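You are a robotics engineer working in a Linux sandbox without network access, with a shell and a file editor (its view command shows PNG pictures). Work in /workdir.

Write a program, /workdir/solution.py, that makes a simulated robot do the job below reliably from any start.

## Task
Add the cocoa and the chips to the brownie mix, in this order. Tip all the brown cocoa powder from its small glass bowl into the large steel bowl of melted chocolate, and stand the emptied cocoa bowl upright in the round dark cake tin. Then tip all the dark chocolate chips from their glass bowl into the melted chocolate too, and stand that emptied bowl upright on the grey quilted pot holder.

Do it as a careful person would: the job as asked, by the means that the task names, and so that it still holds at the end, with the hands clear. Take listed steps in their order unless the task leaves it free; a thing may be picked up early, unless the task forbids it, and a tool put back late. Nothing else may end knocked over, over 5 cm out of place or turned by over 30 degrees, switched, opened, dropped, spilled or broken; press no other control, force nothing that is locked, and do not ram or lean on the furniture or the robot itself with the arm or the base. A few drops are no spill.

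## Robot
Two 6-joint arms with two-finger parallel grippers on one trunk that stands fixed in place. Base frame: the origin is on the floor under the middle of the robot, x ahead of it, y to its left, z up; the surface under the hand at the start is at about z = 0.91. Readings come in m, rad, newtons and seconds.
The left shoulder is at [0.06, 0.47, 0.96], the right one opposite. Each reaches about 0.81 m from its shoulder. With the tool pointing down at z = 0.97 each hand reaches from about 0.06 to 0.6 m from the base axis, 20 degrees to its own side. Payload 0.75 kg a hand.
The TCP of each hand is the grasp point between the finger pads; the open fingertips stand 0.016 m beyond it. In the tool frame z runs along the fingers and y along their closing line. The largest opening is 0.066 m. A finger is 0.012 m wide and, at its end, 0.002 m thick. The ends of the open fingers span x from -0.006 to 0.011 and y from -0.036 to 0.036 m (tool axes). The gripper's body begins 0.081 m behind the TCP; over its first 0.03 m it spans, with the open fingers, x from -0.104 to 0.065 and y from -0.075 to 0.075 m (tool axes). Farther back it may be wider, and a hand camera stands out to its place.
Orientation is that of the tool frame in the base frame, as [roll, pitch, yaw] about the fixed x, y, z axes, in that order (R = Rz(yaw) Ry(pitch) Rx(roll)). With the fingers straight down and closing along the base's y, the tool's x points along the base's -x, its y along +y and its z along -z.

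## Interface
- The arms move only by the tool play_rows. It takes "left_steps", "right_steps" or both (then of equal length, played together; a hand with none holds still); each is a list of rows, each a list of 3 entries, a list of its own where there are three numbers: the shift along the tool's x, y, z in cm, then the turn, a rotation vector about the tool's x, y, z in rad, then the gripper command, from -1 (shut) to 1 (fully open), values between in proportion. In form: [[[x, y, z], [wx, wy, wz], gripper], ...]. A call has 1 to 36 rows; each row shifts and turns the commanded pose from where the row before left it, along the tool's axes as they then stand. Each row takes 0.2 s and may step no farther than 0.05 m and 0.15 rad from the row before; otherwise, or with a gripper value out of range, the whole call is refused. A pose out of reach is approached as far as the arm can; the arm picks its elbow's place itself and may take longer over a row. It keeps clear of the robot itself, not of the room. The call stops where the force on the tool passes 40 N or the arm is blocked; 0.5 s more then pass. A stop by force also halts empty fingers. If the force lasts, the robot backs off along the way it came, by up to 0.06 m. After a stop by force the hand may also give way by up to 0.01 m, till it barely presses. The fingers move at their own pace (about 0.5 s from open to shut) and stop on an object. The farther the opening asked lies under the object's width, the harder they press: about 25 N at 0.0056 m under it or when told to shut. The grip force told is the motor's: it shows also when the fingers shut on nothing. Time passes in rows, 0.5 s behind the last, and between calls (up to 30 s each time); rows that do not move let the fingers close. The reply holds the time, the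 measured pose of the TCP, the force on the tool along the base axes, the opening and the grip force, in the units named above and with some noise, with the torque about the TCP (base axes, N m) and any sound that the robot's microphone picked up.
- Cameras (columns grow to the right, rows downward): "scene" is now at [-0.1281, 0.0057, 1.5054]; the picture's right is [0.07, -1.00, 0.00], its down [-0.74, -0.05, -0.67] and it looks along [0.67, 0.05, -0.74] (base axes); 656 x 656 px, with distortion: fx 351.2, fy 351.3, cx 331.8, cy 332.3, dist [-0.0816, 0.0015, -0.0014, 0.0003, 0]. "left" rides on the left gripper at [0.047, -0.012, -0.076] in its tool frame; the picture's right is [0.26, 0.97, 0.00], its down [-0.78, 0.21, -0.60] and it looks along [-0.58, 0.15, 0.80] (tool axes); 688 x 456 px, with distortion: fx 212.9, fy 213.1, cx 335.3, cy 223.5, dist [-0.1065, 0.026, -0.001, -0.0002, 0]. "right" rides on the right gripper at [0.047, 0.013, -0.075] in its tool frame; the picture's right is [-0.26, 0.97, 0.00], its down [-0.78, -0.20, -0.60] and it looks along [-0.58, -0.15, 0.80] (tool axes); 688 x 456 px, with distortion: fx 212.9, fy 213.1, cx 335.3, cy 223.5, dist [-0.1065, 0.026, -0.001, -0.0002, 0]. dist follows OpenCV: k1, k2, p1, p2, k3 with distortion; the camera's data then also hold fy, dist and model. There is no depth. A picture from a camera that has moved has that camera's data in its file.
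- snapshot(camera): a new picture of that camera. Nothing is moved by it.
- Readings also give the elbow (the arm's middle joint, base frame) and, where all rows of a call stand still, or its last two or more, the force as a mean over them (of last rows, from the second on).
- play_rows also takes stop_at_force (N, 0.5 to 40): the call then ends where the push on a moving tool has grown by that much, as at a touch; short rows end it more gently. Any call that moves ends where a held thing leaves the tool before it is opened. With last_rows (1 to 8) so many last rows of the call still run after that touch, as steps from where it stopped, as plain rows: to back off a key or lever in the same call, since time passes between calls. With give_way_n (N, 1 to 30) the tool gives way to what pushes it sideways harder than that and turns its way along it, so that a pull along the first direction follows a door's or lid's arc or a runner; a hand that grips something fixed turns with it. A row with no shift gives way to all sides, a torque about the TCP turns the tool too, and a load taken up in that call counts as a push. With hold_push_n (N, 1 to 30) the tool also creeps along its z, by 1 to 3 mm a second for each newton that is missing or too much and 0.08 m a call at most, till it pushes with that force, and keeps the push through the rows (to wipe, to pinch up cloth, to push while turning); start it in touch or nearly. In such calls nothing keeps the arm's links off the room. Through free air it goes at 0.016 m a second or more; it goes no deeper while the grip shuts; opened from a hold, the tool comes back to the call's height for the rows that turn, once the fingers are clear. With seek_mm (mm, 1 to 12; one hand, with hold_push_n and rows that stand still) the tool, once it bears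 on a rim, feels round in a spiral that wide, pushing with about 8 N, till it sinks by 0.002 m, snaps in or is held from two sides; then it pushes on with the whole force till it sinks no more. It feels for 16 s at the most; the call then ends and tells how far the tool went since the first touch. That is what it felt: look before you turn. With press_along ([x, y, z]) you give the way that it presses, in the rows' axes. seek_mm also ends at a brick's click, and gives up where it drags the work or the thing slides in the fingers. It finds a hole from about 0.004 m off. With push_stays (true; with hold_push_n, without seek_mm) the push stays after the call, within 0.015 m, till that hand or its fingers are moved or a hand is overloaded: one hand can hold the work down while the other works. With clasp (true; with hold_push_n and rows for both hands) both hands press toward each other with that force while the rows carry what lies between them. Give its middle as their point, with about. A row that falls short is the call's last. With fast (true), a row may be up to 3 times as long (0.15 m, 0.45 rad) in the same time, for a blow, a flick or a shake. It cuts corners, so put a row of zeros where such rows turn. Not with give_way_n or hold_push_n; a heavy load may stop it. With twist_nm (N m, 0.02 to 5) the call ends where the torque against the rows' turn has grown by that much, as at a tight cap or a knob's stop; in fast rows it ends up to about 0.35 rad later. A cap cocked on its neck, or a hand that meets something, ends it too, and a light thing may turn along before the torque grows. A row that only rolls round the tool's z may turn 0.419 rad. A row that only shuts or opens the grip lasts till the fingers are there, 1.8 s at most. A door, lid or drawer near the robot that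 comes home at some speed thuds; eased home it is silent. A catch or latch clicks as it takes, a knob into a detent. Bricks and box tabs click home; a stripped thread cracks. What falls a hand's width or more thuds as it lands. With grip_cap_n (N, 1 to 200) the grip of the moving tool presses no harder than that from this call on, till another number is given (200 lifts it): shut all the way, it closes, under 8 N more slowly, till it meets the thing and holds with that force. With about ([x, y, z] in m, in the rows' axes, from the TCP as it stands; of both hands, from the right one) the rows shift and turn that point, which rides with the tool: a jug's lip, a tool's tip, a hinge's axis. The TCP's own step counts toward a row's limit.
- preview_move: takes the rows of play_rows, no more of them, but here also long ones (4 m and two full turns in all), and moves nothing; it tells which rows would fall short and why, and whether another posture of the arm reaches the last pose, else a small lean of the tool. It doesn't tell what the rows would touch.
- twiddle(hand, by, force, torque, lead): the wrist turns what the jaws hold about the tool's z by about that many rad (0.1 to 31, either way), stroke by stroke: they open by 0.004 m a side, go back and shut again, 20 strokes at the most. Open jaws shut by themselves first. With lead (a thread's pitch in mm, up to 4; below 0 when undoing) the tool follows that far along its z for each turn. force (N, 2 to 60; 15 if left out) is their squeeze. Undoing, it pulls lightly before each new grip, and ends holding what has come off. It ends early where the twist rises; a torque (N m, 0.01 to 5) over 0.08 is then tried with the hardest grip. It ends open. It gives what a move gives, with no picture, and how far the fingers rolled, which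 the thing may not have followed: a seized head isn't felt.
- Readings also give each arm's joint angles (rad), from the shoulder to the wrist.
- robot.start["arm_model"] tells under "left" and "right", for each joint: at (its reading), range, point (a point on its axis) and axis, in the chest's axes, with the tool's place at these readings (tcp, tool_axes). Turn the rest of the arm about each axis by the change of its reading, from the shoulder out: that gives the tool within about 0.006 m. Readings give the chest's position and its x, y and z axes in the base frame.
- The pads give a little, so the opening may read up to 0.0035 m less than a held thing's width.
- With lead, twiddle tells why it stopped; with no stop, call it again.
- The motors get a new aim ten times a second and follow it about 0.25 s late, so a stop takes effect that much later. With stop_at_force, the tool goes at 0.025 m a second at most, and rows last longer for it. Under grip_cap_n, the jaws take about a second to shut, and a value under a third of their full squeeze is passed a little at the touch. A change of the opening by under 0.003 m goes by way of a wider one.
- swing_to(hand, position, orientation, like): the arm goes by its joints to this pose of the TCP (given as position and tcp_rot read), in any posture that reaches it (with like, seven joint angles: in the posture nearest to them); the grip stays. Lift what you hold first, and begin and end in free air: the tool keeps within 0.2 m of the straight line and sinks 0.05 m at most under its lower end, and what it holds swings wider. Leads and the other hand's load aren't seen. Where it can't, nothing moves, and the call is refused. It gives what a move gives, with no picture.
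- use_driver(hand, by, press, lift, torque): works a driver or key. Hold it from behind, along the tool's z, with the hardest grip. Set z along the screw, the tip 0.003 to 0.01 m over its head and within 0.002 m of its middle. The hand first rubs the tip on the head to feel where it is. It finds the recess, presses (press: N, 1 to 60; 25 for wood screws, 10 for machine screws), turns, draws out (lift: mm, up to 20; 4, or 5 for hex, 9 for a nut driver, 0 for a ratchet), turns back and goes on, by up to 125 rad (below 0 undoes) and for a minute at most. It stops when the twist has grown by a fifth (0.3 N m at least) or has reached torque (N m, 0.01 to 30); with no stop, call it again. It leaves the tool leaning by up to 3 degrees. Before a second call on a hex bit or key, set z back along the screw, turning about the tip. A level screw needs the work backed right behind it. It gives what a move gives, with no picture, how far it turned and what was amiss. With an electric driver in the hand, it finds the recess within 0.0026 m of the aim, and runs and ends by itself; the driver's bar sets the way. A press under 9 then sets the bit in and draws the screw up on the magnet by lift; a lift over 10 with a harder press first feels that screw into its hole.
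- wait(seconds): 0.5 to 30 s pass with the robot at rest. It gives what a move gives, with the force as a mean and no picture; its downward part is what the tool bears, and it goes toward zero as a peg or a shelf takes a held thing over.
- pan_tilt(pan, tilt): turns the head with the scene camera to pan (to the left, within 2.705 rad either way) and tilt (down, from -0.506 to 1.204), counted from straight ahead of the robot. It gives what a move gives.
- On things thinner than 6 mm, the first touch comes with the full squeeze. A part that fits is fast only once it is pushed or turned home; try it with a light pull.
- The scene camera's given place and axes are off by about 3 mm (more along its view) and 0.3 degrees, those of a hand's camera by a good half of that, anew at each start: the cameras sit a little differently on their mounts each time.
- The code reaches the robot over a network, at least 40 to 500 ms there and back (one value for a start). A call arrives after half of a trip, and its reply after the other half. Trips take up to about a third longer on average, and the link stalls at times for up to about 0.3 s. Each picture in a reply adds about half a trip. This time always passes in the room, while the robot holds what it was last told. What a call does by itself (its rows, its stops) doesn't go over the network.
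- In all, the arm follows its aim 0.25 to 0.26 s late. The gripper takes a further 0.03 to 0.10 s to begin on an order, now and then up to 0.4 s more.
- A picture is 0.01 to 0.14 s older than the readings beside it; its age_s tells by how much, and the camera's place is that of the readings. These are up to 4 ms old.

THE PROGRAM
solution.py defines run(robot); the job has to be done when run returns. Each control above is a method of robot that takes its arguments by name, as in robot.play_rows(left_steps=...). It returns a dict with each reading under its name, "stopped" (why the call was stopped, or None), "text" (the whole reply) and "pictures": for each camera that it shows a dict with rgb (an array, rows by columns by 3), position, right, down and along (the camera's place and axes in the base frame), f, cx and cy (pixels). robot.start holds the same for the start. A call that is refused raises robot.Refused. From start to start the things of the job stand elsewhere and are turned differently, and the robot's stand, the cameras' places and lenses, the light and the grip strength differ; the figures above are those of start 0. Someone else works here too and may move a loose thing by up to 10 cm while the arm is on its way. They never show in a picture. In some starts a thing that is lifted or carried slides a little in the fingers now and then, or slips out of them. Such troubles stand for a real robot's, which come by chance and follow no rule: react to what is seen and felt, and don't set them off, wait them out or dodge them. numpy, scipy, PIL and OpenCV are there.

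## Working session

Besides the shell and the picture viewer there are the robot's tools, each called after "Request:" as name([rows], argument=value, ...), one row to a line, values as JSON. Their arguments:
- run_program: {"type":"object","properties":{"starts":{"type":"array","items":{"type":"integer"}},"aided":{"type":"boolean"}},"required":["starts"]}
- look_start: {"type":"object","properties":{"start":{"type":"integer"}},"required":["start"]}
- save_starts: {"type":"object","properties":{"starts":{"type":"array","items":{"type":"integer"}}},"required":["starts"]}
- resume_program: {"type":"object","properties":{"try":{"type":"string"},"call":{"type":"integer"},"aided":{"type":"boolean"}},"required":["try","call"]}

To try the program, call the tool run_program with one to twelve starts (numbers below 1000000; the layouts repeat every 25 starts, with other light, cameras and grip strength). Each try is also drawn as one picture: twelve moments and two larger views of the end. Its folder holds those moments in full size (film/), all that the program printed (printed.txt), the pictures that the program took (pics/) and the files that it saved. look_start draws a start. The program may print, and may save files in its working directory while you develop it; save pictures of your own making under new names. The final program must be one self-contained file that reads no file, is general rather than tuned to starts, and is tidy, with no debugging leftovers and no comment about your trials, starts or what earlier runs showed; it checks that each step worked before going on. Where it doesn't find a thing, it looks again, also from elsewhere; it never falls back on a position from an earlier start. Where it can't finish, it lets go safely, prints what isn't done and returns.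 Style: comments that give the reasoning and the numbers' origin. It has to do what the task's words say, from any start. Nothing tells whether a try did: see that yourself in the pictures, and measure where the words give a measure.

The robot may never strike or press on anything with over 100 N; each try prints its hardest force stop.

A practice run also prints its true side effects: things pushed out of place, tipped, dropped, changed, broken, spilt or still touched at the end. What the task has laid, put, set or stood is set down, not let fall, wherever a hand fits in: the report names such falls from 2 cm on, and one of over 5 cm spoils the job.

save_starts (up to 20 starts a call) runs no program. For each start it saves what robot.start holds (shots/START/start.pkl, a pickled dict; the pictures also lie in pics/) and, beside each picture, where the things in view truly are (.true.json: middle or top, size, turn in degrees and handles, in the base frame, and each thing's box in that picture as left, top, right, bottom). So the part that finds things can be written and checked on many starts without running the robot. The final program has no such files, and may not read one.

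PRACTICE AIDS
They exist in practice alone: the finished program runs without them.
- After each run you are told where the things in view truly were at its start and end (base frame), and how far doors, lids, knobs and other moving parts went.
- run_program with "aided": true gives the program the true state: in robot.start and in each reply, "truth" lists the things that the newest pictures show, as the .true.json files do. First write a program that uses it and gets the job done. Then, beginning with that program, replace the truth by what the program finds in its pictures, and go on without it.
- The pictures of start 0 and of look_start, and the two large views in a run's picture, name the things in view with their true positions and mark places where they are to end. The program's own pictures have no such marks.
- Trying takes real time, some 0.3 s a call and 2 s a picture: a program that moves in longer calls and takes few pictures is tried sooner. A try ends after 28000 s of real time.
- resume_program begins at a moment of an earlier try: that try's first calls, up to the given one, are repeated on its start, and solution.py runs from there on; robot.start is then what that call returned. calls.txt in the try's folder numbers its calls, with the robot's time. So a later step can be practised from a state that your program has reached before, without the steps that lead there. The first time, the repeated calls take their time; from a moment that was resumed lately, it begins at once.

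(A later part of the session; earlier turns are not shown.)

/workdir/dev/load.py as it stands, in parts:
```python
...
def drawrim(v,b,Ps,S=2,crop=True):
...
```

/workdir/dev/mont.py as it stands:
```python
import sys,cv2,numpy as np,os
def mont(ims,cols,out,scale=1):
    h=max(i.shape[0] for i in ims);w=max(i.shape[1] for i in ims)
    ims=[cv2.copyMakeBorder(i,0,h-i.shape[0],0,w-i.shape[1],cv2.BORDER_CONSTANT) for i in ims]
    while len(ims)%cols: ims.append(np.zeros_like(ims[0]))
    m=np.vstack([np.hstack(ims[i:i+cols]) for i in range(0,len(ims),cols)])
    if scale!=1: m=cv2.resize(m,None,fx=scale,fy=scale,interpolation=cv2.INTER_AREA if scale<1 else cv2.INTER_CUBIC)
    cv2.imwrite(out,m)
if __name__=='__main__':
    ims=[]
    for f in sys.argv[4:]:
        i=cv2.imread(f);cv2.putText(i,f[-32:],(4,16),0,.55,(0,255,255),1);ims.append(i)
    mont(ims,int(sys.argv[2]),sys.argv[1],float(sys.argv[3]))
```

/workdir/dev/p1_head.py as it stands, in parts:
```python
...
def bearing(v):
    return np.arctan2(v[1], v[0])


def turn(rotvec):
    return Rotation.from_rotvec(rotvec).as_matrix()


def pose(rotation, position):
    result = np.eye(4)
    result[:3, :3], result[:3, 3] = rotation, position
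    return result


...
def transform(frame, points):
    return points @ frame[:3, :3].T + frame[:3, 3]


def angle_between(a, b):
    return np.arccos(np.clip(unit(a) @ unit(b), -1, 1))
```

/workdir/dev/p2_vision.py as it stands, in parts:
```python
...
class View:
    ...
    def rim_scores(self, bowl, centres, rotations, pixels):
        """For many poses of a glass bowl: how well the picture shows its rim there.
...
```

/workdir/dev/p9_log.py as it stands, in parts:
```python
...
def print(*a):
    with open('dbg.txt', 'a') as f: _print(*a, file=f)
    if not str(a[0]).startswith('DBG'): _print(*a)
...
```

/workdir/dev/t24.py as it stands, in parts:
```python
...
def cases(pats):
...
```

```bash
cd /workdir && cat dev/p4_job.py | head -420
```

```text
# ---------------------------------------------------------------- the job

# The steel bowl is the tallest thing on the way. The arm sags by up to 25 mm as it moves
# and reads up to 10 mm wrong, so whatever is told to stay above this level clears it.
SAFE_Z = COUNTER_Z + STEEL.height + 0.05
PINCH_DEPTH = 0.013                 # TCP under the rim: the fingertips stay above the contents

# The pour, in degrees. The contents begin to run at a tilt of about 80. LIP is the angle
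# round the rim from the fingers to the lowest spot: pouring sideways reaches farthest, and
# rolling the hand on top later on keeps it clear of the steel bowl. MOUTH is the angle from
# the arm's direction to the way the mouth faces: it keeps the wrist bent and within its range.
POUR_TILT = (0, 55, 80, 105, 125, 160)
POUR_LIP = (95, 103, 128, 158, 172, 178)
POUR_MOUTH = (95, 106, 118, 127, 130, 130)
CARRY_TILT = 20
READY_TILT = 55                     # nothing runs out yet
EMPTY_TILT = 128                    # all that is loose has run out
FULL_TILT = 148                     # the floor overhangs, even if the wrist sags by 10


class Kitchen:
    """Where the things stand, by the head camera."""

    def __init__(self, robot):
        self.robot = robot
        self.places = {}

    def spot(self, *things, area=COUNTER_AREA):
        """Note where a new picture shows the things, and return those that it does not show."""
        view = View(self.robot.snapshot(camera="scene")["pictures"]["scene"])
        missing = []
        for thing in things:
            place, outline, colour = view.match(thing, area)
            print("DBG spot", thing.name, place, round(outline, 2), round(colour, 2))
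            # In plain view the things show over 0.44 of their outline and 0.7 of their colour.
            # The melted chocolate can pass for chips or cocoa.
            is_chocolate = (thing is not STEEL and STEEL in self.places
                            and np.linalg.norm(place - self.places[STEEL]) < STEEL.radius)
            if outline > 0.35 and colour > 0.3 and not is_chocolate:
                self.places[thing] = place
            else:
                missing.append(thing)
        return missing

    def find(self, *things, area=COUNTER_AREA):
        """Spot the things, turning the head to the counter's ends and middle if need be."""
        pans = [0.3, -0.3, 0.0]
        while things := self.spot(*things, area=area):
            if not pans:
                raise Trouble(f"the {things[0].name} is not to be seen")
            self.robot.pan_tilt(pan=pans.pop(0), tilt=0.75)


class Errand:
    """One arm empties one glass bowl into the steel bowl and stands it on its target."""

    def __init__(self, kitchen, arm, bowl, target, floor_height):
        self.kitchen, self.arm, self.bowl, self.target = kitchen, arm, bowl, target
        self.floor_z = COUNTER_Z + floor_height
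        self.emptied = self.put_away = self.regripped = False
        self.origin = None          # place and azimuth of the last pick-up
        # The tool in the bowl's frame: fingers along the wall, one on either side of it.
        along = -np.cos(WALL_LEAN) * Z - np.sin(WALL_LEAN) * X
        across = arm.side * Y
        self.pinch = pose(np.column_stack([across, np.cross(along, across), along]),
                          (bowl.radius - RIM_TUBE) * X + PINCH_DEPTH * along)
        self.hold = self.pinch      # the same, as last measured in the hand
        # The glass from rim to foot, in shares of its radius and height.
        self.hull = np.array([bowl.radius * wide * spoke - bowl.height * deep * Z
                              for spoke in heading(np.radians(np.arange(0, 360, 15)))
                              for wide, deep in ((1, 0), (0.9, 0.4), (0.75, 0.75), (0.45, 1))])

    @property
    def sought(self):
        """The bowl as the cameras look for it: once empty, it has no colour of its own."""
        if self.emptied:
            return replace(self.bowl, tolerance=(np.inf,) * 3,
                           height=self.bowl.height + self.floor_z - COUNTER_Z)
        return self.bowl

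    @property
    def held(self):
        """Pose of the bowl in the hand, by the arm's readings."""
        return self.arm.tool @ np.linalg.inv(self.hold)

    @property
    def tilt(self):
        """The bowl's tilt as last commanded, in degrees."""
        return np.degrees(angle_between(self.arm.aim[:3, :3] @ self.hold[2, :3], Z))

    # ---- poses

    def upright(self, foot, azimuth):
        """Pose of the bowl with its foot there and the pinched spot towards the azimuth."""
        return pose(turn(azimuth * Z), foot + (self.bowl.height - RIM_TUBE) * Z)

    def carried(self, place, azimuth, foot_z=SAFE_Z):
        """Tool pose with the bowl over a place, leaning to the shoulder if it is too far."""
        bowl = self.upright(np.append(place[:2], foot_z), azimuth)
        axis = unit(np.cross(place - self.arm.shoulder, Z))
        for lean in np.radians(np.arange(30)):           # the bowl rights itself from this
            tool = pose(turn(lean * axis) @ bowl[:3, :3], bowl[:3, 3]) @ self.hold
            if not self.arm.shortfall(tool):
                break
        return self.arm.drawn_into_reach(tool)

    def pouring(self, tilt):
        """Tool pose with the bowl tilted over the middle of the steel bowl, as low as is safe."""
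        arm, steel = self.arm, self.kitchen.places[STEEL]
        lip, mouth = (arm.side * np.radians(np.interp(tilt, POUR_TILT, column))
                      for column in (POUR_LIP, POUR_MOUTH))
        facing = bearing(steel - arm.shoulder) - mouth
        rotation = turn(facing * Z) @ turn(np.radians(tilt) * Y) @ turn(-lip * Z)
        # What slides over the lip lands about 15 mm ahead of it.
        centre = steel - 0.015 * heading(facing) - self.bowl.radius * rotation @ heading(lip)
        bowl = pose(rotation, centre)
        tool = bowl @ self.hold
        lowest = min(transform(bowl, self.hull)[:, 2].min(), transform(tool, HAND_HULL)[:, 2].min())
        # Before the pour the bowl crosses the steel rim, perhaps after a slide in the fingers.
        extra = np.interp(tilt, (READY_TILT, 80), (0.015, 0))
        return shifted(tool, (SAFE_Z + extra - lowest) * Z)

    def best_azimuth(self, foot, sideways=False):
        """Side to hold a bowl that stands there by: the shoulder's, unless it is cramped.

        A bowl that slips out swings and rolls towards the pinched side. Held sideways, it
        rolls along the counter and not over its front edge.
        """
        nearest = bearing(self.arm.shoulder - foot)

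        def merit(swing):
            tool = self.upright(foot, nearest + swing) @ self.hold
            points = transform(tool, HAND_HULL)
            room = 0.03                                  # more than this is no better
            for thing in (STEEL, TIN):
                offsets = points - self.kitchen.places[thing]
                beside = np.hypot(offsets[:, 0], offsets[:, 1]) - thing.radius
                room = min(room, np.maximum(beside, offsets[:, 2] - thing.height).min())
            frontal = max(-np.cos(nearest + swing), 0) if sideways else 0
            return (room - self.arm.shortfall(tool) - self.arm.excess_roll(tool)
                    - 0.005 * abs(swing) - 0.02 * frontal)

        return nearest + max(np.radians(np.arange(-60, 61, 2)), key=merit)

    def clear_of_steel(self, place):
        """The nearest place where the bowl can go up and down past the steel bowl's wide rim."""
        steel = self.kitchen.places[STEEL]
        gap = np.linalg.norm(place - steel) - STEEL.radius - self.bowl.radius
        return place + max(0.02 - gap, 0) * unit(place - steel)

    # ---- steps

    def withdraw(self):
        """Take the open hand out along the fingers, up, and out of the head camera's way."""
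        arm = self.arm
        if arm.opening == 0:
            arm.set_opening(0.022)
        if arm.aim[2, 3] < SAFE_Z:
            clear = shifted(arm.aim, -0.05 * arm.aim[:3, 2])
            clear_above = shifted(clear, max(SAFE_Z + 0.02 - clear[2, 3], 0) * Z)
            arm.move(clear, arm.drawn_into_reach(clear_above), step=0.02)

    def hover_over_bowl(self):
        """Bring the hand camera over the bowl, following it if it was moved; return the sight."""
        arm, place = self.arm, self.kitchen.places[self.sought]
        for _ in range(4):
            azimuth = self.best_azimuth(place, sideways=True)
            rim = self.upright(place, azimuth)
            grasp = rim @ self.pinch
            above = shifted(grasp, rim[:3, 3] + 0.17 * Z - transform(grasp, arm.lens - 0.02 * X))
            arm.move(arm.drawn_into_reach(above))
            view = arm.look()
            seen, outline, colour = view.match(self.sought, area_about(place, 0.22))
            print("DBG above", seen, outline, colour, np.degrees(azimuth))
            if outline < 0.3 or colour < 0.3:
                break
            if np.linalg.norm(seen - place) < 0.03:
                return view, self.upright(seen, azimuth), arm.tool
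            place = seen
        raise Setback(f"the hand camera does not show the {self.bowl.name}")

    def pick_up(self):
        arm, bowl = self.arm, self.bowl
        self.hold = self.pinch
        arm.opening = 0.04
        sights = [self.hover_over_bowl()]
        guess = sights[0][1]
        rim, score = fit_rim(bowl, sights, 0.007, 0.02)
        print("DBG fit1", rim[:3, 3], np.degrees(rim[:2, 2]), score)
        grasp = pose(guess[:3, :3], rim[:3, 3]) @ self.pinch
        arm.move(*(shifted(grasp, -back * grasp[:3, 2]) for back in (0.08, 0.04)), step=0.025)
        sights.append((arm.look(), guess, arm.tool))
        rim, score = fit_rim(bowl, sights, 0.007, 0.06, 0.08)
        print("DBG fit2", rim[:3, 3], np.degrees(rim[:2, 2]), score)
        if score < 0.3:
            raise Setback(f"the {bowl.name} is no longer under the hand")
        grasp = rim @ self.pinch
        # Friction halts the sinking hand 4 mm short.
        arm.move(*(shifted(grasp, -back * grasp[:3, 2]) for back in (0.03, -0.004)), step=0.012)
        arm.look()  # DBG
        arm.set_opening(0)
        if not arm.holds_glass or arm.reading("width") > 0.008:
            self.withdraw()
            raise Setback("the fingers did not close on the rim alone")
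        place = self.clear_of_steel(np.append(rim[:2, 3], COUNTER_Z))
        self.origin = place, bearing(guess[:3, 0])
        arm.move(self.carried(*self.origin, COUNTER_Z + 0.02), self.carried(*self.origin), step=0.025)
        if not self.sits_firmly(arm.look()) and not self.regripped:
            self.regripped = True
            self.set_down(*self.origin, COUNTER_Z)
            raise Setback("the rim does not sit well between the fingers")

    def sits_firmly(self, view):
        """Follow a slide of the bowl in the fingers; tell whether they still have a good hold."""
        tool, foot = self.arm.tool, -self.bowl.height * Z
        rim, score = fit_rim(self.bowl, [(view, self.held, tool)],
                             (0.003, 0.001, 0.004), (0.05, 0.08, 0.03))
        hold = np.linalg.inv(rim) @ tool
        slide = np.linalg.norm(transform(rim, foot) - transform(self.held, foot))
        print("DBG hold", round(score, 2), "slide", round(slide * 1e3), "depth", round(-hold[2, 3] * 1e3))
        if score > 0.3 and slide > 0.02:
            self.hold = hold
        return score > 0.25 and hold[2, 3] < 0.006

    def tilt_through(self, *goals, stride=20):
        """Tilt the bowl over the steel bowl from goal to goal, by at most stride degrees a row."""
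        arm = self.arm
        tilts = [max(self.tilt, CARRY_TILT)]
        for goal in goals:
            tilts += list(np.linspace(tilts[-1], goal, 2 + int(abs(goal - tilts[-1]) / stride))[1:])
        stretch = np.clip(arm.shortfall(self.pouring(90)) - 0.04, 0, 0.02)
        arm.move(*(arm.drawn_into_reach(self.pouring(tilt), stretch * (tilt > READY_TILT))
                   for tilt in tilts))

    def step_back_and_find(self, thing):
        self.arm.move(self.carried(*self.origin))
        self.kitchen.find(thing)

    def pour(self):
        arm, kitchen = self.arm, self.kitchen
        for _ in range(3):
            aimed_at = kitchen.places[STEEL]
            self.tilt_through(READY_TILT)
            if kitchen.spot(STEEL):
                self.step_back_and_find(STEEL)
                self.tilt_through(READY_TILT)
            if np.linalg.norm(kitchen.places[STEEL] - aimed_at) < 0.03:
                break
        if arm.shortfall(self.pouring(90)) > 0.125:
            raise Trouble("the steel bowl is too far away to pour into")
        for tilt in np.linspace(READY_TILT, EMPTY_TILT, 6)[1:]:
            self.tilt_through(tilt, stride=4)
        arm.look()  # DBG
        self.tilt_through(FULL_TILT, FULL_TILT - 8, FULL_TILT, FULL_TILT - 8, FULL_TILT)
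        self.emptied = True

    def hover_over_target(self):
        """Bring the bowl over its target, following that if it was moved; return its place."""
        arm, target = self.arm, self.target
        self.rise()
        for _ in range(4):
            place = self.kitchen.places[target]
            azimuth = self.best_azimuth(np.append(place[:2], self.floor_z))
            arm.move(self.carried(place, azimuth))
            view = arm.look()
            self.sits_firmly(view)
            if view.remains(self.bowl, self.held) > 0.06:
                self.emptied = False
                raise Setback(f"something is left in the {self.bowl.name}")
            seen, outline, colour = view.match(target, area_about(place, 0.26))
            print("DBG target", place, seen, outline, colour, np.degrees(azimuth))
            if outline < 0.22 or colour < 0.5:
                self.step_back_and_find(target)
                continue
            self.kitchen.places[target] = seen
            if np.linalg.norm(seen - place) < 0.035:
                return seen, azimuth
        raise Setback(f"the hand camera does not show the {target.name}")

    def set_down(self, place, azimuth, floor_z):
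        arm = self.arm

        def gap():
            return transform(self.held, self.hull)[:, 2].min() - floor_z

        way = [self.carried(place, azimuth, z) for z in np.linspace(SAFE_Z, floor_z + 0.035, 8)]
        arm.move(*way)
        for _ in range(4):
            before = gap()
            arm.try_move(shifted(way[-1], -0.06 * Z), step=0.004, stop_at_force=5)
            print("DBG touch", round(gap() * 1e3), (arm.reply["stopped"] or "")[:18])
            if gap() > 0.007:
                arm.try_move(shifted(way[-1], -0.032 * Z), step=0.004)
            elif before - gap() < 0.003:
                break
        arm.look()  # DBG
        if gap() > 0.02:
            raise Setback(f"the {self.bowl.name} met something on its way down")
        self.withdraw()

    def rise(self):
        """Bring the held bowl upright and up to where it can be carried anywhere."""
        if self.tilt > READY_TILT:
            self.tilt_through(CARRY_TILT)
        elif self.arm.aim[2, 3] < SAFE_Z:
            self.arm.move(self.carried(self.held[:3, 3], bearing(self.held[:3, 0])), step=0.02)
        self.arm.anchor()

    def stand_on_target(self):
        place, azimuth = self.hover_over_target()
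        if self.target is TIN:
            place = place - 0.01 * heading(azimuth)
        self.set_down(self.clear_of_steel(place), azimuth, self.floor_z)
        view = self.arm.look()
        area = area_about(place, 0.26)
        (bowl, outline, _), (target, _, _) = view.match(self.sought, area), view.match(self.target, area)
        print("DBG stands", bowl, outline, target)
        self.put_away = outline > 0.38 and np.linalg.norm(bowl - target) < 0.05

    def attempt(self):
        """Do what is still to be done, from whatever state the last attempt has left."""
        arm, kitchen = self.arm, self.kitchen
        if not arm.holds_glass:
            self.withdraw()
            arm.move(arm.home)
            arm.anchor()
            if self.emptied:
                kitchen.find(STEEL, self.target)
                target = kitchen.places[self.target]
                kitchen.find(self.sought, area=area_about((target + self.origin[0]) / 2, 0.32))
                self.put_away = np.linalg.norm(kitchen.places[self.sought] - target) < 0.05
                if self.put_away:
                    return
            else:
                kitchen.find(STEEL, self.target, self.bowl)
            self.pick_up()
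        if not self.emptied:
            self.rise()
            self.pour()
        self.stand_on_target()

    def run(self):
        for _ in range(8):
            try:
                self.attempt()
            except Setback as setback:
                print(f"Setback with the {self.bowl.name}: {setback}")
            if self.put_away:
                return
        raise Trouble(f"too many setbacks with the {self.bowl.name}")

    def leave(self):
        """End with the hand empty and clear; a bowl still in it goes back where it stood."""
        arm = self.arm
        try:
            if arm.holds_glass:
                self.rise()
                self.set_down(*self.origin, COUNTER_Z)
            self.withdraw()
            arm.move(arm.home)
        except Setback as setback:
            print(f"The {arm.name} arm stays where it is: {setback}")


def run(robot):
    kitchen = Kitchen(robot)
    # The tin's floor is 4 mm thick.
    errands = (Errand(kitchen, Arm(robot, "right"), COCOA, TIN, 0.004),
               Errand(kitchen, Arm(robot, "left"), CHIPS, HOLDER, HOLDER.height))
    for errand in errands:
        try:
            errand.run()
        except (Trouble, robot.Refused) as trouble:
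            print(f"Giving up: {trouble}")
            break
        finally:
            errand.leave()
    robot.snapshot(camera="scene")  # DBG
    for errand in errands:
        if not errand.emptied:
            print(f"Not done: the {errand.bowl.name} is not emptied into the steel bowl")
        if not errand.put_away:
            print(f"Not done: the {errand.bowl.name} does not stand at the {errand.target.name}")
```

```bash
cd /workdir && cat dev/t24.py; echo -----; cat dev/t25.py; echo -----; cat dev/t27.py; echo ----; cat dev/sum.py; echo ----; cat dev/p9_log.py; echo ---; cat dev/show.py; ls runs | tail -40; nproc
```

```text
exec(open('dev/load.py').read())
def cases(pats):
    for d in sorted(sum((glob.glob(a+'*') for a in pats),[])):
        log=pickle.load(open(d+'/log.pkl','rb'))
        for i in range(2,len(log)-2):
            n,kw,r=log[i]
            if n!='snapshot' or kw['camera']=='scene' or log[i+2][1].get('camera')!=kw['camera']: continue
            h=kw['camera'];A,B=read_pose(log[i-1][2],h),read_pose(log[i+1][2],h)
            if not(log[i-1][2][h+'_width']>.035 and A[2,3]>1.045 and .98<B[2,3]<1.035): continue
            b=COCOA if h=='right' else CHIPS
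            o=[o for o in things(r) if b.name[:5] in o['name']]
            if not o or o[0]['centre'][2]<.9: continue
            p=np.array(o[0]['centre']);va,vb=View(r['pictures'][h],1),View(log[i+2][2]['pictures'][h],1)
            seen=va.match(replace(b,tolerance=(np.inf,)*3),area_about(p,.15))[0]
            g=pose(turn(bearing(-A[:3,2])*Z),seen+(b.height-RIM_TUBE)*Z)
            yield d[5:]+h[0]+str(i),b,[(va,g,A),(vb,g,B)],o[0]
if __name__=='__main__':
  ims=[]
  for name,b,S,o in cases(sys.argv[1:]):
    s=name+' t%d'%o['tilt'];P=[]
    for a in [(.007,.05),(.007,.07),(.007,.07,0,(4000,60,600,20)),(.007,.07,.15,(4000,60,600,20)),(.009,.07,.15,(10000,100,1500,24))]:
        t=time.process_time();rim,sc=fit_rim(b,S,*a);t=time.process_time()-t;P.append(rim)
        e=(transform(rim,b.radius*X)-transform(S[1][1],b.radius*X))*1e3
        s+=' | %.2f (%.0f %.0f %.0f) %.0f° %.1fs'%(sc,*e,np.degrees(angle_between(rim[:3,2],Z)),t)
    print(s);ims.append(drawrim(S[1][0],b,[P[-1],P[0],S[1][1]],S=1))
  while len(ims)%5: ims.append(ims[0]*0)
  cv2.imwrite('view/a.png',np.vstack([np.hstack(ims[i:i+5]) for i in range(0,len(ims),5)]))
-----
__name__='x'
exec(open('dev/t24.py').read())
A=[(.007,.06,l,(n,60,600,20)) for l in (.03,.05,.08) for n in (4000,4001)]
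import numpy.random as nr
g=nr.default_rng;k=[0]
def rng(s): k[0]+=1;return g(k[0])
nr.default_rng=rng
R=[]
for name,b,S,o in cases(sys.argv[1:]):
    F=[fit_rim(b,S,*a) for a in A]
    P=np.array([transform(r,b.radius*X) for r,s in F]);M=np.median(P,axis=0)
    R.append([(s,np.linalg.norm(p-M)*1e3,np.degrees(angle_between(r[:3,2],Z))) for (r,s),p in zip(F,P)])
    x=np.array(R[-1])
    if x[:,0].min()<.4 or x[:,1].max()>6 or x[:,2].max()>9: print(name,np.round(x,2).tolist())
R=np.array(R);print(len(R))
for k in range(len(A)): print(A[k],'score',np.percentile(R[:,k,0],[0,10,50]),'mm',np.percentile(R[:,k,1],[50,90,100]),'deg',np.percentile(R[:,k,2],[50,90,100]))
-----
__name__='x'
exec(open('dev/t24.py').read())
ims=[]
for name,b,S,o in cases(sys.argv[1:]):
    s=name;P=[]
    for a in [(.007,.06,.08),(.007,.05,0),(.007,.06,.04)]:
        rim,sc=fit_rim(b,S,*a);P.append(rim)
        e=(transform(rim,b.radius*X)-transform(S[1][1],b.radius*X))*1e3
        s+=' | %.2f (%.0f %.0f %.0f) %.0f°'%(sc,*e,np.degrees(angle_between(rim[:3,2],Z)))
    print(s);ims.append(drawrim(S[1][0],b,P[:2],S=2)[60:460,70:530])
while len(ims)%3: ims.append(ims[0]*0)
cv2.imwrite('view/a.png',np.vstack([np.hstack(ims[i:i+3]) for i in range(0,len(ims),3)]))
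----
import sys,glob,re,pickle,numpy as np
for d in sorted(sum((glob.glob(a+'*') for a in sys.argv[1:]),[])):
    s=d[9:]+':'
    for l in open(d+'/dbg.txt'):
        x=re.sub(r'\[[^]]*\]','',l).split()
        if x[0]=='Setback': s+=' !!'
        elif x[0]!='DBG': continue
        elif x[1]=='above': s+=' |A%.2f/%.1f'%(float(x[2]),float(x[3]))
        elif x[1]=='fit2': s+=' F%.2f'%float(x[2])
        elif x[1]=='hold': s+=' H%s/%s/%s'%(x[2],x[4],x[6])
        elif x[1]=='target': s+=' T%.2f/%.1f'%(float(x[2]),float(x[3]))
        elif x[1]=='touch': s+=' t'+x[2]
        elif x[1]=='stands': s+=' S%.2f'%float(x[2])
    log=pickle.load(open(d+'/log.pkl','rb'))
    P=[r for n,k,r in log if n=='play_rows']
    s+=' q7 %.2f F%.0f real %d'%(max(abs(r[h+'_joint angles'][6]) for r in P for h in('left','right')),max(np.linalg.norm(r[h+'_force']) for r in P for h in('left','right')),max(r.get('real',0) for r in P))
    print(s.replace('0.','.'))
----


# development wrapper: records every call
_run = run
_print = print
def print(*a):
    with open('dbg.txt', 'a') as f: _print(*a, file=f)
    if not str(a[0]).startswith('DBG'): _print(*a)
def run(robot):
    import pickle, time
    np.set_printoptions(precision=3, suppress=True, linewidth=200)
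    log = [('start', {}, robot.start)]
    class Proxy:
        start = robot.start
        Refused = robot.Refused
        def __getattr__(self, n):
            def f(**kw):
                t0 = time.time()
                try:
                    r = getattr(robot, n)(**kw)
                except robot.Refused as x:
                    print('REFUSED', len(log), n, round(time.time() - t0), x); raise
                r['real'] = round(time.time() - t0)
                log.append((n, kw, r))
                return r
            return f
    try:
        _run(Proxy())
    finally:
        pickle.dump(log, open('log.pkl', 'wb'))
---
exec(open('dev/load.py').read())
log=pickle.load(open(sys.argv[1]+'/log.pkl','rb'))
lo,hi=(int(sys.argv[2]),int(sys.argv[3])) if len(sys.argv)>2 else (0,999)
cmd={h:read_pose(log[0][2],h) for h in('left','right')};h='right';t=0
for i,(n,kw,r) in enumerate(log):
    s=''
    if n=='play_rows':
        h='left' if 'left_steps' in kw else 'right'
        for d,w,g in kw[h+'_steps']: cmd[h]=cmd[h]@pose(turn(w),np.array(d)/100)
        M=read_pose(r,h)
        s=f"{h[0]} {len(kw[h+'_steps'])}r dt {r['t']-t:.1f} {M[:3,3]} e{((M[:3,3]-cmd[h][:3,3])*1e3).round()} F{r[h+'_force']} w{r[h+'_width']}";t=r['t']
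        if r['stopped']: cmd[h]=M;s+=' '+r['stopped'][:70]
        s+=' '.join(f'{k}={v}' for k,v in r.items() if not k.startswith(('left','right','chest','head')) and k not in ('t','text','truth','pictures','stopped','real'))
    elif n=='swing_to':
        cmd[h]=pose(Rotation.from_euler('xyz',kw['orientation']).as_matrix(),kw['position']);s=f"swing dt {r['t']-t:.1f} e{((read_pose(r,h)[:3,3]-cmd[h][:3,3])*1e3).round()} {r['stopped']}";t=r['t']
    else:
        s=n+' '+str(kw)
        for o in things(r):
            if ('cocoa' if h=='right' else 'chips') in o['name']: s+=f" {o['centre']} tilt {o['tilt']}"
    if lo<=i<=hi: print(i,s)
016_start28
016_start29
016_start30
016_start31
016_start32
016_start33
016_start34
016_start35
016_start36
017_start27
018_start25
018_start26
018_start27
018_start32
018_start33
018_start34
018_start35
019_start17
019_start18
019_start19
019_start37
019_start38
019_start39
019_start40
019_start41
019_start42
019_start43
019_start44
019_start57
020_start38
021_start26
021_start38
021_start39
021_start43
021_start44
021_start8
022_start38
022_start39
022_start44
022_start8
2
```

```bash
cd /workdir && cat dev/load.py | head -40; python3 dev/show.py runs/022_start44 0 30
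cat > dev/t28.py <<'E'
__name__='x'
exec(open('dev/t24.py').read())
def fit(bowl, sights, shift_spread, turn_spread, lean_spread, seed, n0=4000, p0=3.5, it=20):
    random = np.random.default_rng(seed)
    cloud = random.normal(size=(n0, 8))
    for pixels in np.geomspace(p0, 1.0, it):
        cost = 0.003 * (cloud ** 2).sum(axis=1)
        leans = turn(cloud[:, 6:] * lean_spread @ [X, Y])
        for view, guess, tool in sights:
            axes, tcp = tool[:3, :3], tool[:3, 3]
            turns = turn(cloud[:, 3:6] * turn_spread @ axes.T)
            centres = tcp + turns @ (guess[:3, 3] - tcp) + cloud[:, :3] * shift_spread @ axes.T
            rotations = turns @ leans @ guess[:3, :3]
            scores = view.rim_scores(bowl, centres, rotations, pixels)
            cost -= scores
        order = np.argsort(cost)
        elite = cloud[order[:60]]
        cloud = random.multivariate_normal(elite.mean(axis=0), 1.5 * np.cov(elite.T), 600)
    return pose(rotations[order[0]], centres[order[0]]), scores[order[0]], cost[order[0]]
for name,b,S,o in cases(sys.argv[1:]):
    s=name
    for l in (.08,.04):
      s+='\n   '
      for seed in range(4):
        rim,sc,c=fit(b,S,.007,.06,l,seed)
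        e=(transform(rim,b.radius*X)-transform(S[1][1],b.radius*X))*1e3
        s+=' | %.2f c%.2f (%.0f %.0f %.0f) %.0f°'%(sc,-c,*e,np.degrees(angle_between(rim[:3,2],Z)))
    print(s)
E
python3 dev/t28.py runs/022
```

```text
import sys,pickle,glob,json,time
sys.path.insert(0,'dev')
from mont import mont
from lib0 import things,where,read_pose
exec(''.join(open(f).read() for f in sorted(glob.glob('dev/p[0-8]_*.py'))))
np.set_printoptions(precision=3,suppress=True,linewidth=150)
KEY={'cocoa':COCOA,'chips':CHIPS,'steel':STEEL,'tin':TIN,'holder':HOLDER}
def drawrim(v,b,Ps,S=2,crop=True):
    im=cv2.resize(v.camera['rgb'][...,::-1],None,fx=S,fy=S,interpolation=cv2.INTER_CUBIC)
    for P,col in zip(Ps,[(0,255,0),(0,0,255),(255,0,0)]):
        U=v.project(transform(P,heading(np.linspace(0,6.283,80))*(b.radius-RIM_TUBE)))
        for u in U: cv2.circle(im,tuple(((u+.5)*S).astype(int)),1,col,-1)
    if crop:
        c=((U.min(0)+U.max(0))/2*S);im=cv2.getRectSubPix(im,(int(300*S),int(260*S)),tuple(c.astype(float)))
    return im
0 start {} [0.382, -0.295, 0.938] tilt 0
1 r 11r dt 2.8 [ 0.3   -0.47   1.158] e[-0.  0.  0.] F[-0.2, -0.4, -0.8] w0.0659
2 snapshot {'camera': 'scene'} [0.382, -0.295, 0.938] tilt 0
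3 r 10r dt 4.0 [ 0.359 -0.26   1.062] e[-2. -3. -2.] F[-11.9, -6.8, -7.7] w0.0399
4 snapshot {'camera': 'right'} [0.382, -0.295, 0.938] tilt 0
5 r 7r dt 2.7 [ 0.379 -0.363  0.993] e[ 2. -1.  5.] F[2.4, -0.4, 7.0] w0.0399
6 snapshot {'camera': 'right'} [0.382, -0.295, 0.938] tilt 0
7 r 4r dt 2.6 [ 0.376 -0.363  0.962] e[ 2. -2.  5.] F[2.9, -1.6, 7.8] w0.0399
8 snapshot {'camera': 'right'} [0.382, -0.295, 0.938] tilt 0
9 r 3r dt 1.7 [ 0.375 -0.362  0.961] e[ 2. -0.  4.] F[0.0, -0.5, 8.1] w0.0041
10 r 7r dt 2.0 [ 0.369 -0.361  1.097] e[  1.   1. -10.] F[-1.5, 0.1, -11.9] w0.0028
11 snapshot {'camera': 'right'} [0.382, -0.306, 1.071] tilt 4
12 r 8r dt 3.1 [ 0.369 -0.362  0.99 ] e[ 1. -0.  3.] F[3.1, 1.3, 5.3] w0.0028
13 r 16r dt 2.4 [ 0.369 -0.362  0.964] e[ 1. -0. 38.] F[-3.4, 0.3, -4.6] w0.0028 stopped in row 9 (right hand): the force on the tool changed by as mucstopped in row 9 (right hand)=the force on the tool changed by as much as was asked; the commanded pose now lies on the row's line, as far along as the tool got
14 r 3r dt 1.3 [ 0.369 -0.362  0.964] e[ 1. -0. 10.] F[-2.7, -1.2, 10.5] w0.0028
15 r 8r dt 1.1 [ 0.369 -0.362  0.964] e[ 0.  0. 37.] F[-5.6, -0.1, -5.2] w0.0028 stopped in row 2 (right hand): the force on the tool changed by as mucstopped in row 2 (right hand)=the force on the tool changed by as much as was asked; the commanded pose now lies on the row's line, as far along as the tool got
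16 r 3r dt 1.3 [ 0.369 -0.362  0.964] e[0. 0. 9.] F[2.2, -3.1, 16.2] w0.0028
17 r 8r dt 1.2 [ 0.368 -0.362  0.964] e[-0.  0. 38.] F[-7.1, -0.2, -3.2] w0.0028 stopped in row 3 (right hand): the force on the tool changed by as mucstopped in row 3 (right hand)=the force on the tool changed by as much as was asked; the commanded pose now lies on the row's line, as far along as the tool got
18 r 3r dt 1.2 [ 0.369 -0.361  0.964] e[1. 1. 9.] F[-0.8, -1.0, 13.9] w0.0033
19 r 8r dt 1.3 [ 0.371 -0.361  0.963] e[ 2.  1. 36.] F[-2.6, -0.9, -3.1] w0.0033 stopped in row 3 (right hand): the force on the tool changed by as mucstopped in row 3 (right hand)=the force on the tool changed by as much as was asked; the commanded pose now lies on the row's line, as far along as the tool got
20 r 3r dt 1.2 [ 0.37  -0.361  0.963] e[2. 1. 8.] F[2.1, -2.3, 11.0] w0.0033
21 snapshot {'camera': 'right'} [0.385, -0.306, 0.939] tilt 4
22 r 3r dt 1.7 [ 0.37  -0.362  0.96 ] e[1. 0. 6.] F[2.7, 0.1, 5.3] w0.0222
23 r 8r dt 2.3 [ 0.367 -0.373  1.077] e[ 0.  2. -9.] F[-0.1, 0.5, -9.3] w0.0222
24 r 10r dt 2.7 [ 0.303 -0.468  1.153] e[ 3.  2. -5.] F[-0.2, 0.5, -9.5] w0.0222
25 swing dt 0.8 e[ 4.  1. -4.] None
26 snapshot {'camera': 'scene'} [0.385, -0.305, 0.938] tilt 0
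27 r 10r dt 3.6 [ 0.355 -0.269  1.059] e[-3. -4. -6.] F[-11.3, -6.6, -6.7] w0.0401
28 snapshot {'camera': 'right'} [0.385, -0.305, 0.938] tilt 0
29 r 7r dt 2.7 [ 0.377 -0.372  0.99 ] e[-0. -2.  1.] F[2.4, -0.5, 6.7] w0.0401
30 snapshot {'camera': 'right'} [0.385, -0.305, 0.938] tilt 0
022_start38r4
    | 0.47 c1.17 (-2 7 -7) 3° | 0.47 c1.16 (-5 7 -7) 3° | 0.47 c1.17 (-2 6 -6) 3° | 0.47 c1.16 (-2 6 -7) 3°
    | 0.43 c1.04 (-5 6 -5) 4° | 0.42 c1.04 (-5 5 -5) 4° | 0.40 c1.02 (-5 5 -5) 5° | 0.42 c1.04 (-5 5 -5) 5°
022_start38l35
    | 0.50 c1.07 (2 0 -7) 5° | 0.50 c1.07 (3 0 -7) 5° | 0.50 c1.07 (3 0 -7) 5° | 0.50 c1.07 (2 0 -7) 5°
    | 0.49 c1.05 (2 0 -7) 5° | 0.50 c1.05 (2 0 -7) 5° | 0.49 c1.05 (2 0 -7) 5° | 0.50 c1.05 (2 0 -7) 5°
022_start39r4
    | 0.47 c1.03 (-12 4 -12) 5° | 0.47 c1.03 (-12 4 -12) 5° | 0.47 c1.03 (-12 3 -12) 5° | 0.47 c1.03 (-12 3 -12) 5°
    | 0.46 c1.02 (-12 4 -12) 5° | 0.47 c1.02 (-12 3 -12) 5° | 0.46 c1.02 (-12 3 -12) 5° | 0.47 c1.03 (-12 4 -12) 5°
022_start39l35
    | 0.42 c0.99 (-0 5 -6) 8° | 0.42 c0.99 (-0 5 -5) 8° | 0.42 c0.99 (-0 5 -6) 8° | 0.42 c0.99 (-0 5 -6) 8°
    | 0.38 c0.94 (0 7 -1) 7° | 0.38 c0.94 (1 7 -2) 7° | 0.42 c0.97 (0 5 -5) 8° | 0.43 c0.98 (-0 5 -5) 8°
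022_start44r4
    | 0.43 c1.01 (-5 4 -6) 4° | 0.43 c1.01 (-5 3 -6) 4° | 0.43 c1.01 (-5 3 -6) 4° | 0.43 c1.01 (-5 3 -6) 4°
    | 0.43 c1.01 (-5 3 -6) 4° | 0.43 c1.01 (-5 3 -6) 4° | 0.44 c1.01 (-5 3 -6) 4° | 0.43 c1.01 (-5 3 -6) 4°
022_start44r28
    | 0.36 c0.88 (-5 1 -5) 6° | 0.38 c0.88 (-5 1 -6) 5° | 0.39 c0.89 (-5 1 -6) 5° | 0.37 c0.88 (-5 1 -6) 6°
    | 0.40 c0.90 (-7 2 -6) 5° | 0.40 c0.90 (-7 2 -6) 5° | 0.39 c0.90 (-7 2 -6) 5° | 0.39 c0.90 (-7 2 -6) 5°
022_start44l59
    | 0.38 c0.92 (-6 -6 -8) 3° | 0.34 c0.87 (-1 1 6) 7° | 0.38 c0.92 (-6 -6 -8) 4° | 0.35 c0.87 (1 2 8) 6°
    | 0.38 c0.92 (-5 -6 -8) 4° | 0.33 c0.85 (-10 9 0) 5° | 0.38 c0.92 (-5 -6 -8) 4° | 0.34 c0.85 (-10 10 1) 4°
022_start8r4
    | 0.43 c1.08 (-1 0 -11) 6° | 0.43 c1.08 (-1 1 -11) 6° | 0.44 c1.13 (-1 1 -11) 6° | 0.42 c1.09 (-1 1 -11) 6°
    | 0.41 c1.06 (-2 -0 -9) 5° | 0.41 c1.05 (-2 -0 -9) 5° | 0.44 c1.12 (-1 1 -11) 6° | 0.40 c1.07 (-2 -0 -9) 5°
022_start8l35
    | 0.44 c0.90 (2 -4 -5) 2° | 0.42 c0.91 (-1 -3 -3) 1° | 0.43 c0.91 (-1 -3 -3) 0° | 0.43 c0.91 (-1 -3 -3) 1°
    | 0.43 c0.90 (-1 -3 -4) 1° | 0.43 c0.90 (-1 -3 -3) 0° | 0.43 c0.91 (-1 -3 -3) 0° | 0.42 c0.82 (-1 -3 -5) 2°
```

```bash
cd /workdir && head -14 runs/022_start44/dbg.txt; grep -n "fit\|above\|hold" runs/022_start8/dbg.txt; cat > dev/t29.py <<'E'
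__name__='x'
src=open('dev/t28.py').read().split("for name,b,S,o in cases")[0]
exec(src)
for name,b,S,o in cases(['runs/022_start44']):
    print(name,S[0][1][:3,3],np.degrees(bearing(S[0][1][:3,0])))
    r=[fit(b,S,.007,.06,.08,s) for s in range(16)]
    print(' '.join('%.2f:%.0f'%(-c,(transform(rim,b.radius*X)-transform(S[1][1],b.radius*X))[2]*1e3) for rim,sc,c in r))
    print(r[0][0][:3,3])
E
python3 dev/t29.py
```

```text
DBG spot steel bowl [0.536 0.002 0.91 ] 0.84 0.99
DBG spot cake tin [ 0.63  -0.258  0.91 ] 0.68 0.99
DBG spot cocoa bowl [ 0.382 -0.292  0.91 ] 0.59 1.0
DBG above [ 0.388 -0.302  0.91 ] 0.6110033988952637 0.99835795 -99.0739327609205
DBG fit1 [ 0.387 -0.301  0.962] [-0.535  0.456] 0.52348655
DBG fit2 [ 0.376 -0.312  0.972] [-1.415  1.239] 0.36022434
DBG hold 0.23 slide 14 depth 5
DBG touch 10 stopped in row 9 (
DBG touch 11 stopped in row 2 (
DBG touch 11 stopped in row 3 (
DBG touch 9 stopped in row 3 (
Setback with the cocoa bowl: the rim does not sit well between the fingers
DBG spot steel bowl [0.536 0.002 0.91 ] 0.84 0.98
DBG spot cake tin [ 0.63  -0.258  0.91 ] 0.67 0.99
4:DBG above [ 0.362 -0.324  0.91 ] 0.7361882925033569 0.99343187 -104.47781182276272
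5:DBG fit1 [ 0.364 -0.324  0.959] [-0.95  0.49] 0.67911226
6:DBG fit2 [ 0.364 -0.323  0.958] [-3.998 -4.954] 0.42159367
7:DBG hold 0.3 slide 10 depth 13
9:DBG hold 0.44 slide 6 depth 7
15:DBG spot pot holder [0.566 0.224 0.91 ] 0.74 1.0
17:DBG above [0.342 0.254 0.91 ] 0.5819640159606934 0.63555557 94.50264949304231
18:DBG fit1 [0.34  0.255 0.973] [-0.277  0.021] 0.40517244
19:DBG fit2 [0.344 0.254 0.971] [ 0.123 -0.047] 0.42811397
20:DBG hold 0.41 slide 10 depth 3
22:DBG hold 0.35 slide 9 depth 3
022_start44r4 [ 0.388 -0.301  0.964] -98.60452404774831
1.01:-6 1.01:-6 1.01:-6 1.01:-6 1.01:-6 0.86:12 0.86:11 1.01:-6 0.86:11 1.01:-6 1.01:-6 1.01:-6 1.01:-6 0.86:12 1.02:-6 1.01:-6
[ 0.379 -0.297  0.956]
022_start44r28 [ 0.391 -0.309  0.964] -99.66749377150704
0.88:-5 0.88:-6 0.89:-6 0.88:-6 0.88:-6 0.89:-6 0.96:-7 0.89:-6 0.88:-5 0.89:-6 0.89:-6 0.90:-6 0.90:-6 0.88:-5 0.88:-6 0.89:-6
[ 0.382 -0.307  0.956]
022_start44l59 [0.41  0.299 0.974] 101.52920297111005
0.92:-8 0.87:6 0.92:-8 0.87:8 0.86:8 0.84:2 0.85:1 0.87:8 0.84:1 0.92:-8 0.92:-8 0.92:-8 0.86:7 0.91:-8 0.92:-8 0.87:6
[0.404 0.293 0.964]
```

```bash
cd /workdir && cat > dev/t29.py <<'E'
__name__='x'
src=open('dev/t28.py').read().split("for name,b,S,o in cases")[0]
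exec(src)
R=[]
for name,b,S,o in cases(sys.argv[1:]):
    r=[fit(b,S,.007,.06,.08,s) for s in range(5)]
    rim,sc,c=min(r,key=lambda x:x[2])
    ez=[(transform(x[0],b.radius*X)-transform(S[1][1],b.radius*X))[2]*1e3 for x in r]
    e=(transform(rim,b.radius*X)-transform(S[1][1],b.radius*X))*1e3
    print(name,'az%.0f'%np.degrees(bearing(S[0][1][:3,0])),'%.2f %.2f'%(sc,-c),e.round(),'bad',sum(abs(z-e[2])>4 for z in ez),'z%.3f'%o['centre'][2])
E
python3 dev/t29.py runs/019 runs/021
```

```text
019_start17r3 az-143 0.54 1.20 [-0. -5. -0.] bad 0 z0.938
019_start17l33 az158 0.57 1.12 [-6. -0. -5.] bad 0 z0.943
019_start18r3 az-159 0.53 1.05 [ 6. -4. -3.] bad 0 z0.938
019_start18l33 az154 0.43 0.84 [-12.  -1. -13.] bad 0 z0.943
019_start18l40 az154 0.45 0.86 [-11.  -0. -13.] bad 0 z0.943
019_start19r3 az-154 0.58 1.11 [-6.  0. -7.] bad 0 z0.938
019_start19l33 az155 0.45 0.94 [-2.  0. -8.] bad 0 z0.943
019_start37r3 az-153 0.57 1.07 [ 3. -4. -3.] bad 0 z0.938
019_start37l33 az154 0.50 1.04 [-3. -0. -8.] bad 0 z0.943
019_start38r3 az-151 0.60 1.09 [-5. -3. -2.] bad 0 z0.938
019_start38l33 az154 0.49 1.02 [ 4.  4. -2.] bad 0 z0.943
019_start39r3 az-154 0.55 1.00 [-11.  -2.  -8.] bad 0 z0.938
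019_start39r14 az-152 0.51 0.86 [-11.  -2.  -9.] bad 0 z0.938
019_start39l44 az142 0.47 1.02 [-4.  3.  1.] bad 0 z0.943
019_start39l68 az148 0.62 1.18 [-8.  4. -8.] bad 0 z0.950
019_start39l76 az149 0.62 1.21 [-8.  4. -8.] bad 0 z0.950
019_start39l84 az148 0.62 1.20 [-7.  4. -8.] bad 0 z0.950
019_start39l96 az146 0.62 1.16 [-8.  7. -8.] bad 0 z0.950
019_start40r3 az-148 0.51 1.18 [ 6. -2. -2.] bad 0 z0.938
019_start40l33 az148 0.47 1.00 [ 3.  5. -2.] bad 0 z0.943
019_start41r3 az-140 0.56 1.11 [ 4. -3. -5.] bad 0 z0.938
019_start41l33 az153 0.45 0.86 [ -2.   0. -11.] bad 0 z0.943
019_start42r3 az-143 0.49 1.09 [ 0. -4. -3.] bad 0 z0.938
019_start42l33 az158 0.57 1.14 [-3. -2. -4.] bad 0 z0.943
019_start43r3 az-159 0.56 1.18 [ 5. -1. -2.] bad 0 z0.938
019_start43l37 az154 0.44 0.88 [-10.   2.  -8.] bad 0 z0.943
019_start44r3 az-154 0.54 1.03 [-6. -2. -4.] bad 0 z0.938
019_start44l33 az155 0.45 0.94 [-4.  1. -8.] bad 0 z0.943
019_start57r3 az-154 0.48 1.05 [ 2. -2. -5.] bad 0 z0.938
019_start57l33 az161 0.51 1.01 [-0.  2. -4.] bad 0 z0.943
021_start26r4 az-89 0.47 1.08 [-6.  2. -7.] bad 1 z0.938
021_start26r15 az-89 0.48 1.24 [-6.  3. -7.] bad 4 z0.938
021_start38r4 az-87 0.45 1.14 [ -3.   7. -11.] bad 0 z0.938
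021_start38r15 az-82 0.49 1.28 [-5.  5. -9.] bad 3 z0.938
021_start38r26 az-82 0.48 1.27 [-4.  5. -9.] bad 0 z0.938
021_start38r37 az-83 0.49 1.30 [-3.  5. -9.] bad 3 z0.938
021_start38r48 az-80 0.46 1.27 [-3.  5. -7.] bad 4 z0.938
021_start38r59 az-81 0.47 1.27 [-3.  5. -8.] bad 3 z0.938
021_start38r70 az-80 0.49 1.28 [-6.  3. -9.] bad 0 z0.938
021_start38r81 az-81 0.48 1.28 [ -3.   3. -10.] bad 2 z0.938
021_start43r4 az-91 0.54 1.20 [-0.  0.  5.] bad 0 z0.938
021_start43r15 az-92 0.66 1.38 [8. 1. 1.] bad 0 z0.938
021_start43r26 az-92 0.67 1.39 [ 5.  1. -1.] bad 0 z0.938
021_start43r39 az-95 0.51 0.92 [ 24.   0. -27.] bad 1 z0.938
021_start43r50 az-93 0.54 0.94 [ 19.  -2. -23.] bad 1 z0.938
021_start43r61 az-92 0.52 0.95 [ 23.   0. -25.] bad 1 z0.938
021_start43r72 az-93 0.52 0.95 [ 23.  -0. -24.] bad 0 z0.938
021_start43r83 az-92 0.52 0.96 [ 20.  -1. -24.] bad 1 z0.938
021_start44r4 az-91 0.38 0.94 [-6. -1. -4.] bad 0 z0.938
021_start44r15 az-81 0.41 1.09 [-7.  5. -5.] bad 1 z0.938
021_start44r26 az-82 0.41 1.10 [-6.  4. -5.] bad 1 z0.938
021_start44r37 az-81 0.41 1.09 [-5.  3. -7.] bad 3 z0.938
021_start44r48 az-81 0.41 1.08 [-5.  3. -8.] bad 4 z0.938
021_start8r4 az-93 0.54 1.24 [-1. -2. -6.] bad 0 z0.938
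```

```bash
cd /workdir && cat > dev/t30.py <<'E'
__name__='x'
src=open('dev/t28.py').read().split("for name,b,S,o in cases")[0]
exec(src)
ims=[]
for name,b,S,o in cases(['runs/022_start44','runs/022_start8']):
    if name[-3:] in('r28',) or name.endswith('8r4'): continue
    r=sorted([fit(b,S,.007,.06,.08,s) for s in range(8)],key=lambda x:x[2])
    v=S[1][0]
    a=drawrim(v,b,[r[0][0],r[-1][0]],S=2,crop=False)[150:750,330:1030]
    raw=cv2.resize(v.camera['rgb'][...,::-1],None,fx=2,fy=2,interpolation=cv2.INTER_CUBIC)[150:750,330:1030]
    ims.append(np.hstack([raw,a]))
cv2.imwrite('view/a.png',np.vstack(ims))
E
python3 dev/t30.py
```

```text
(no output)
```

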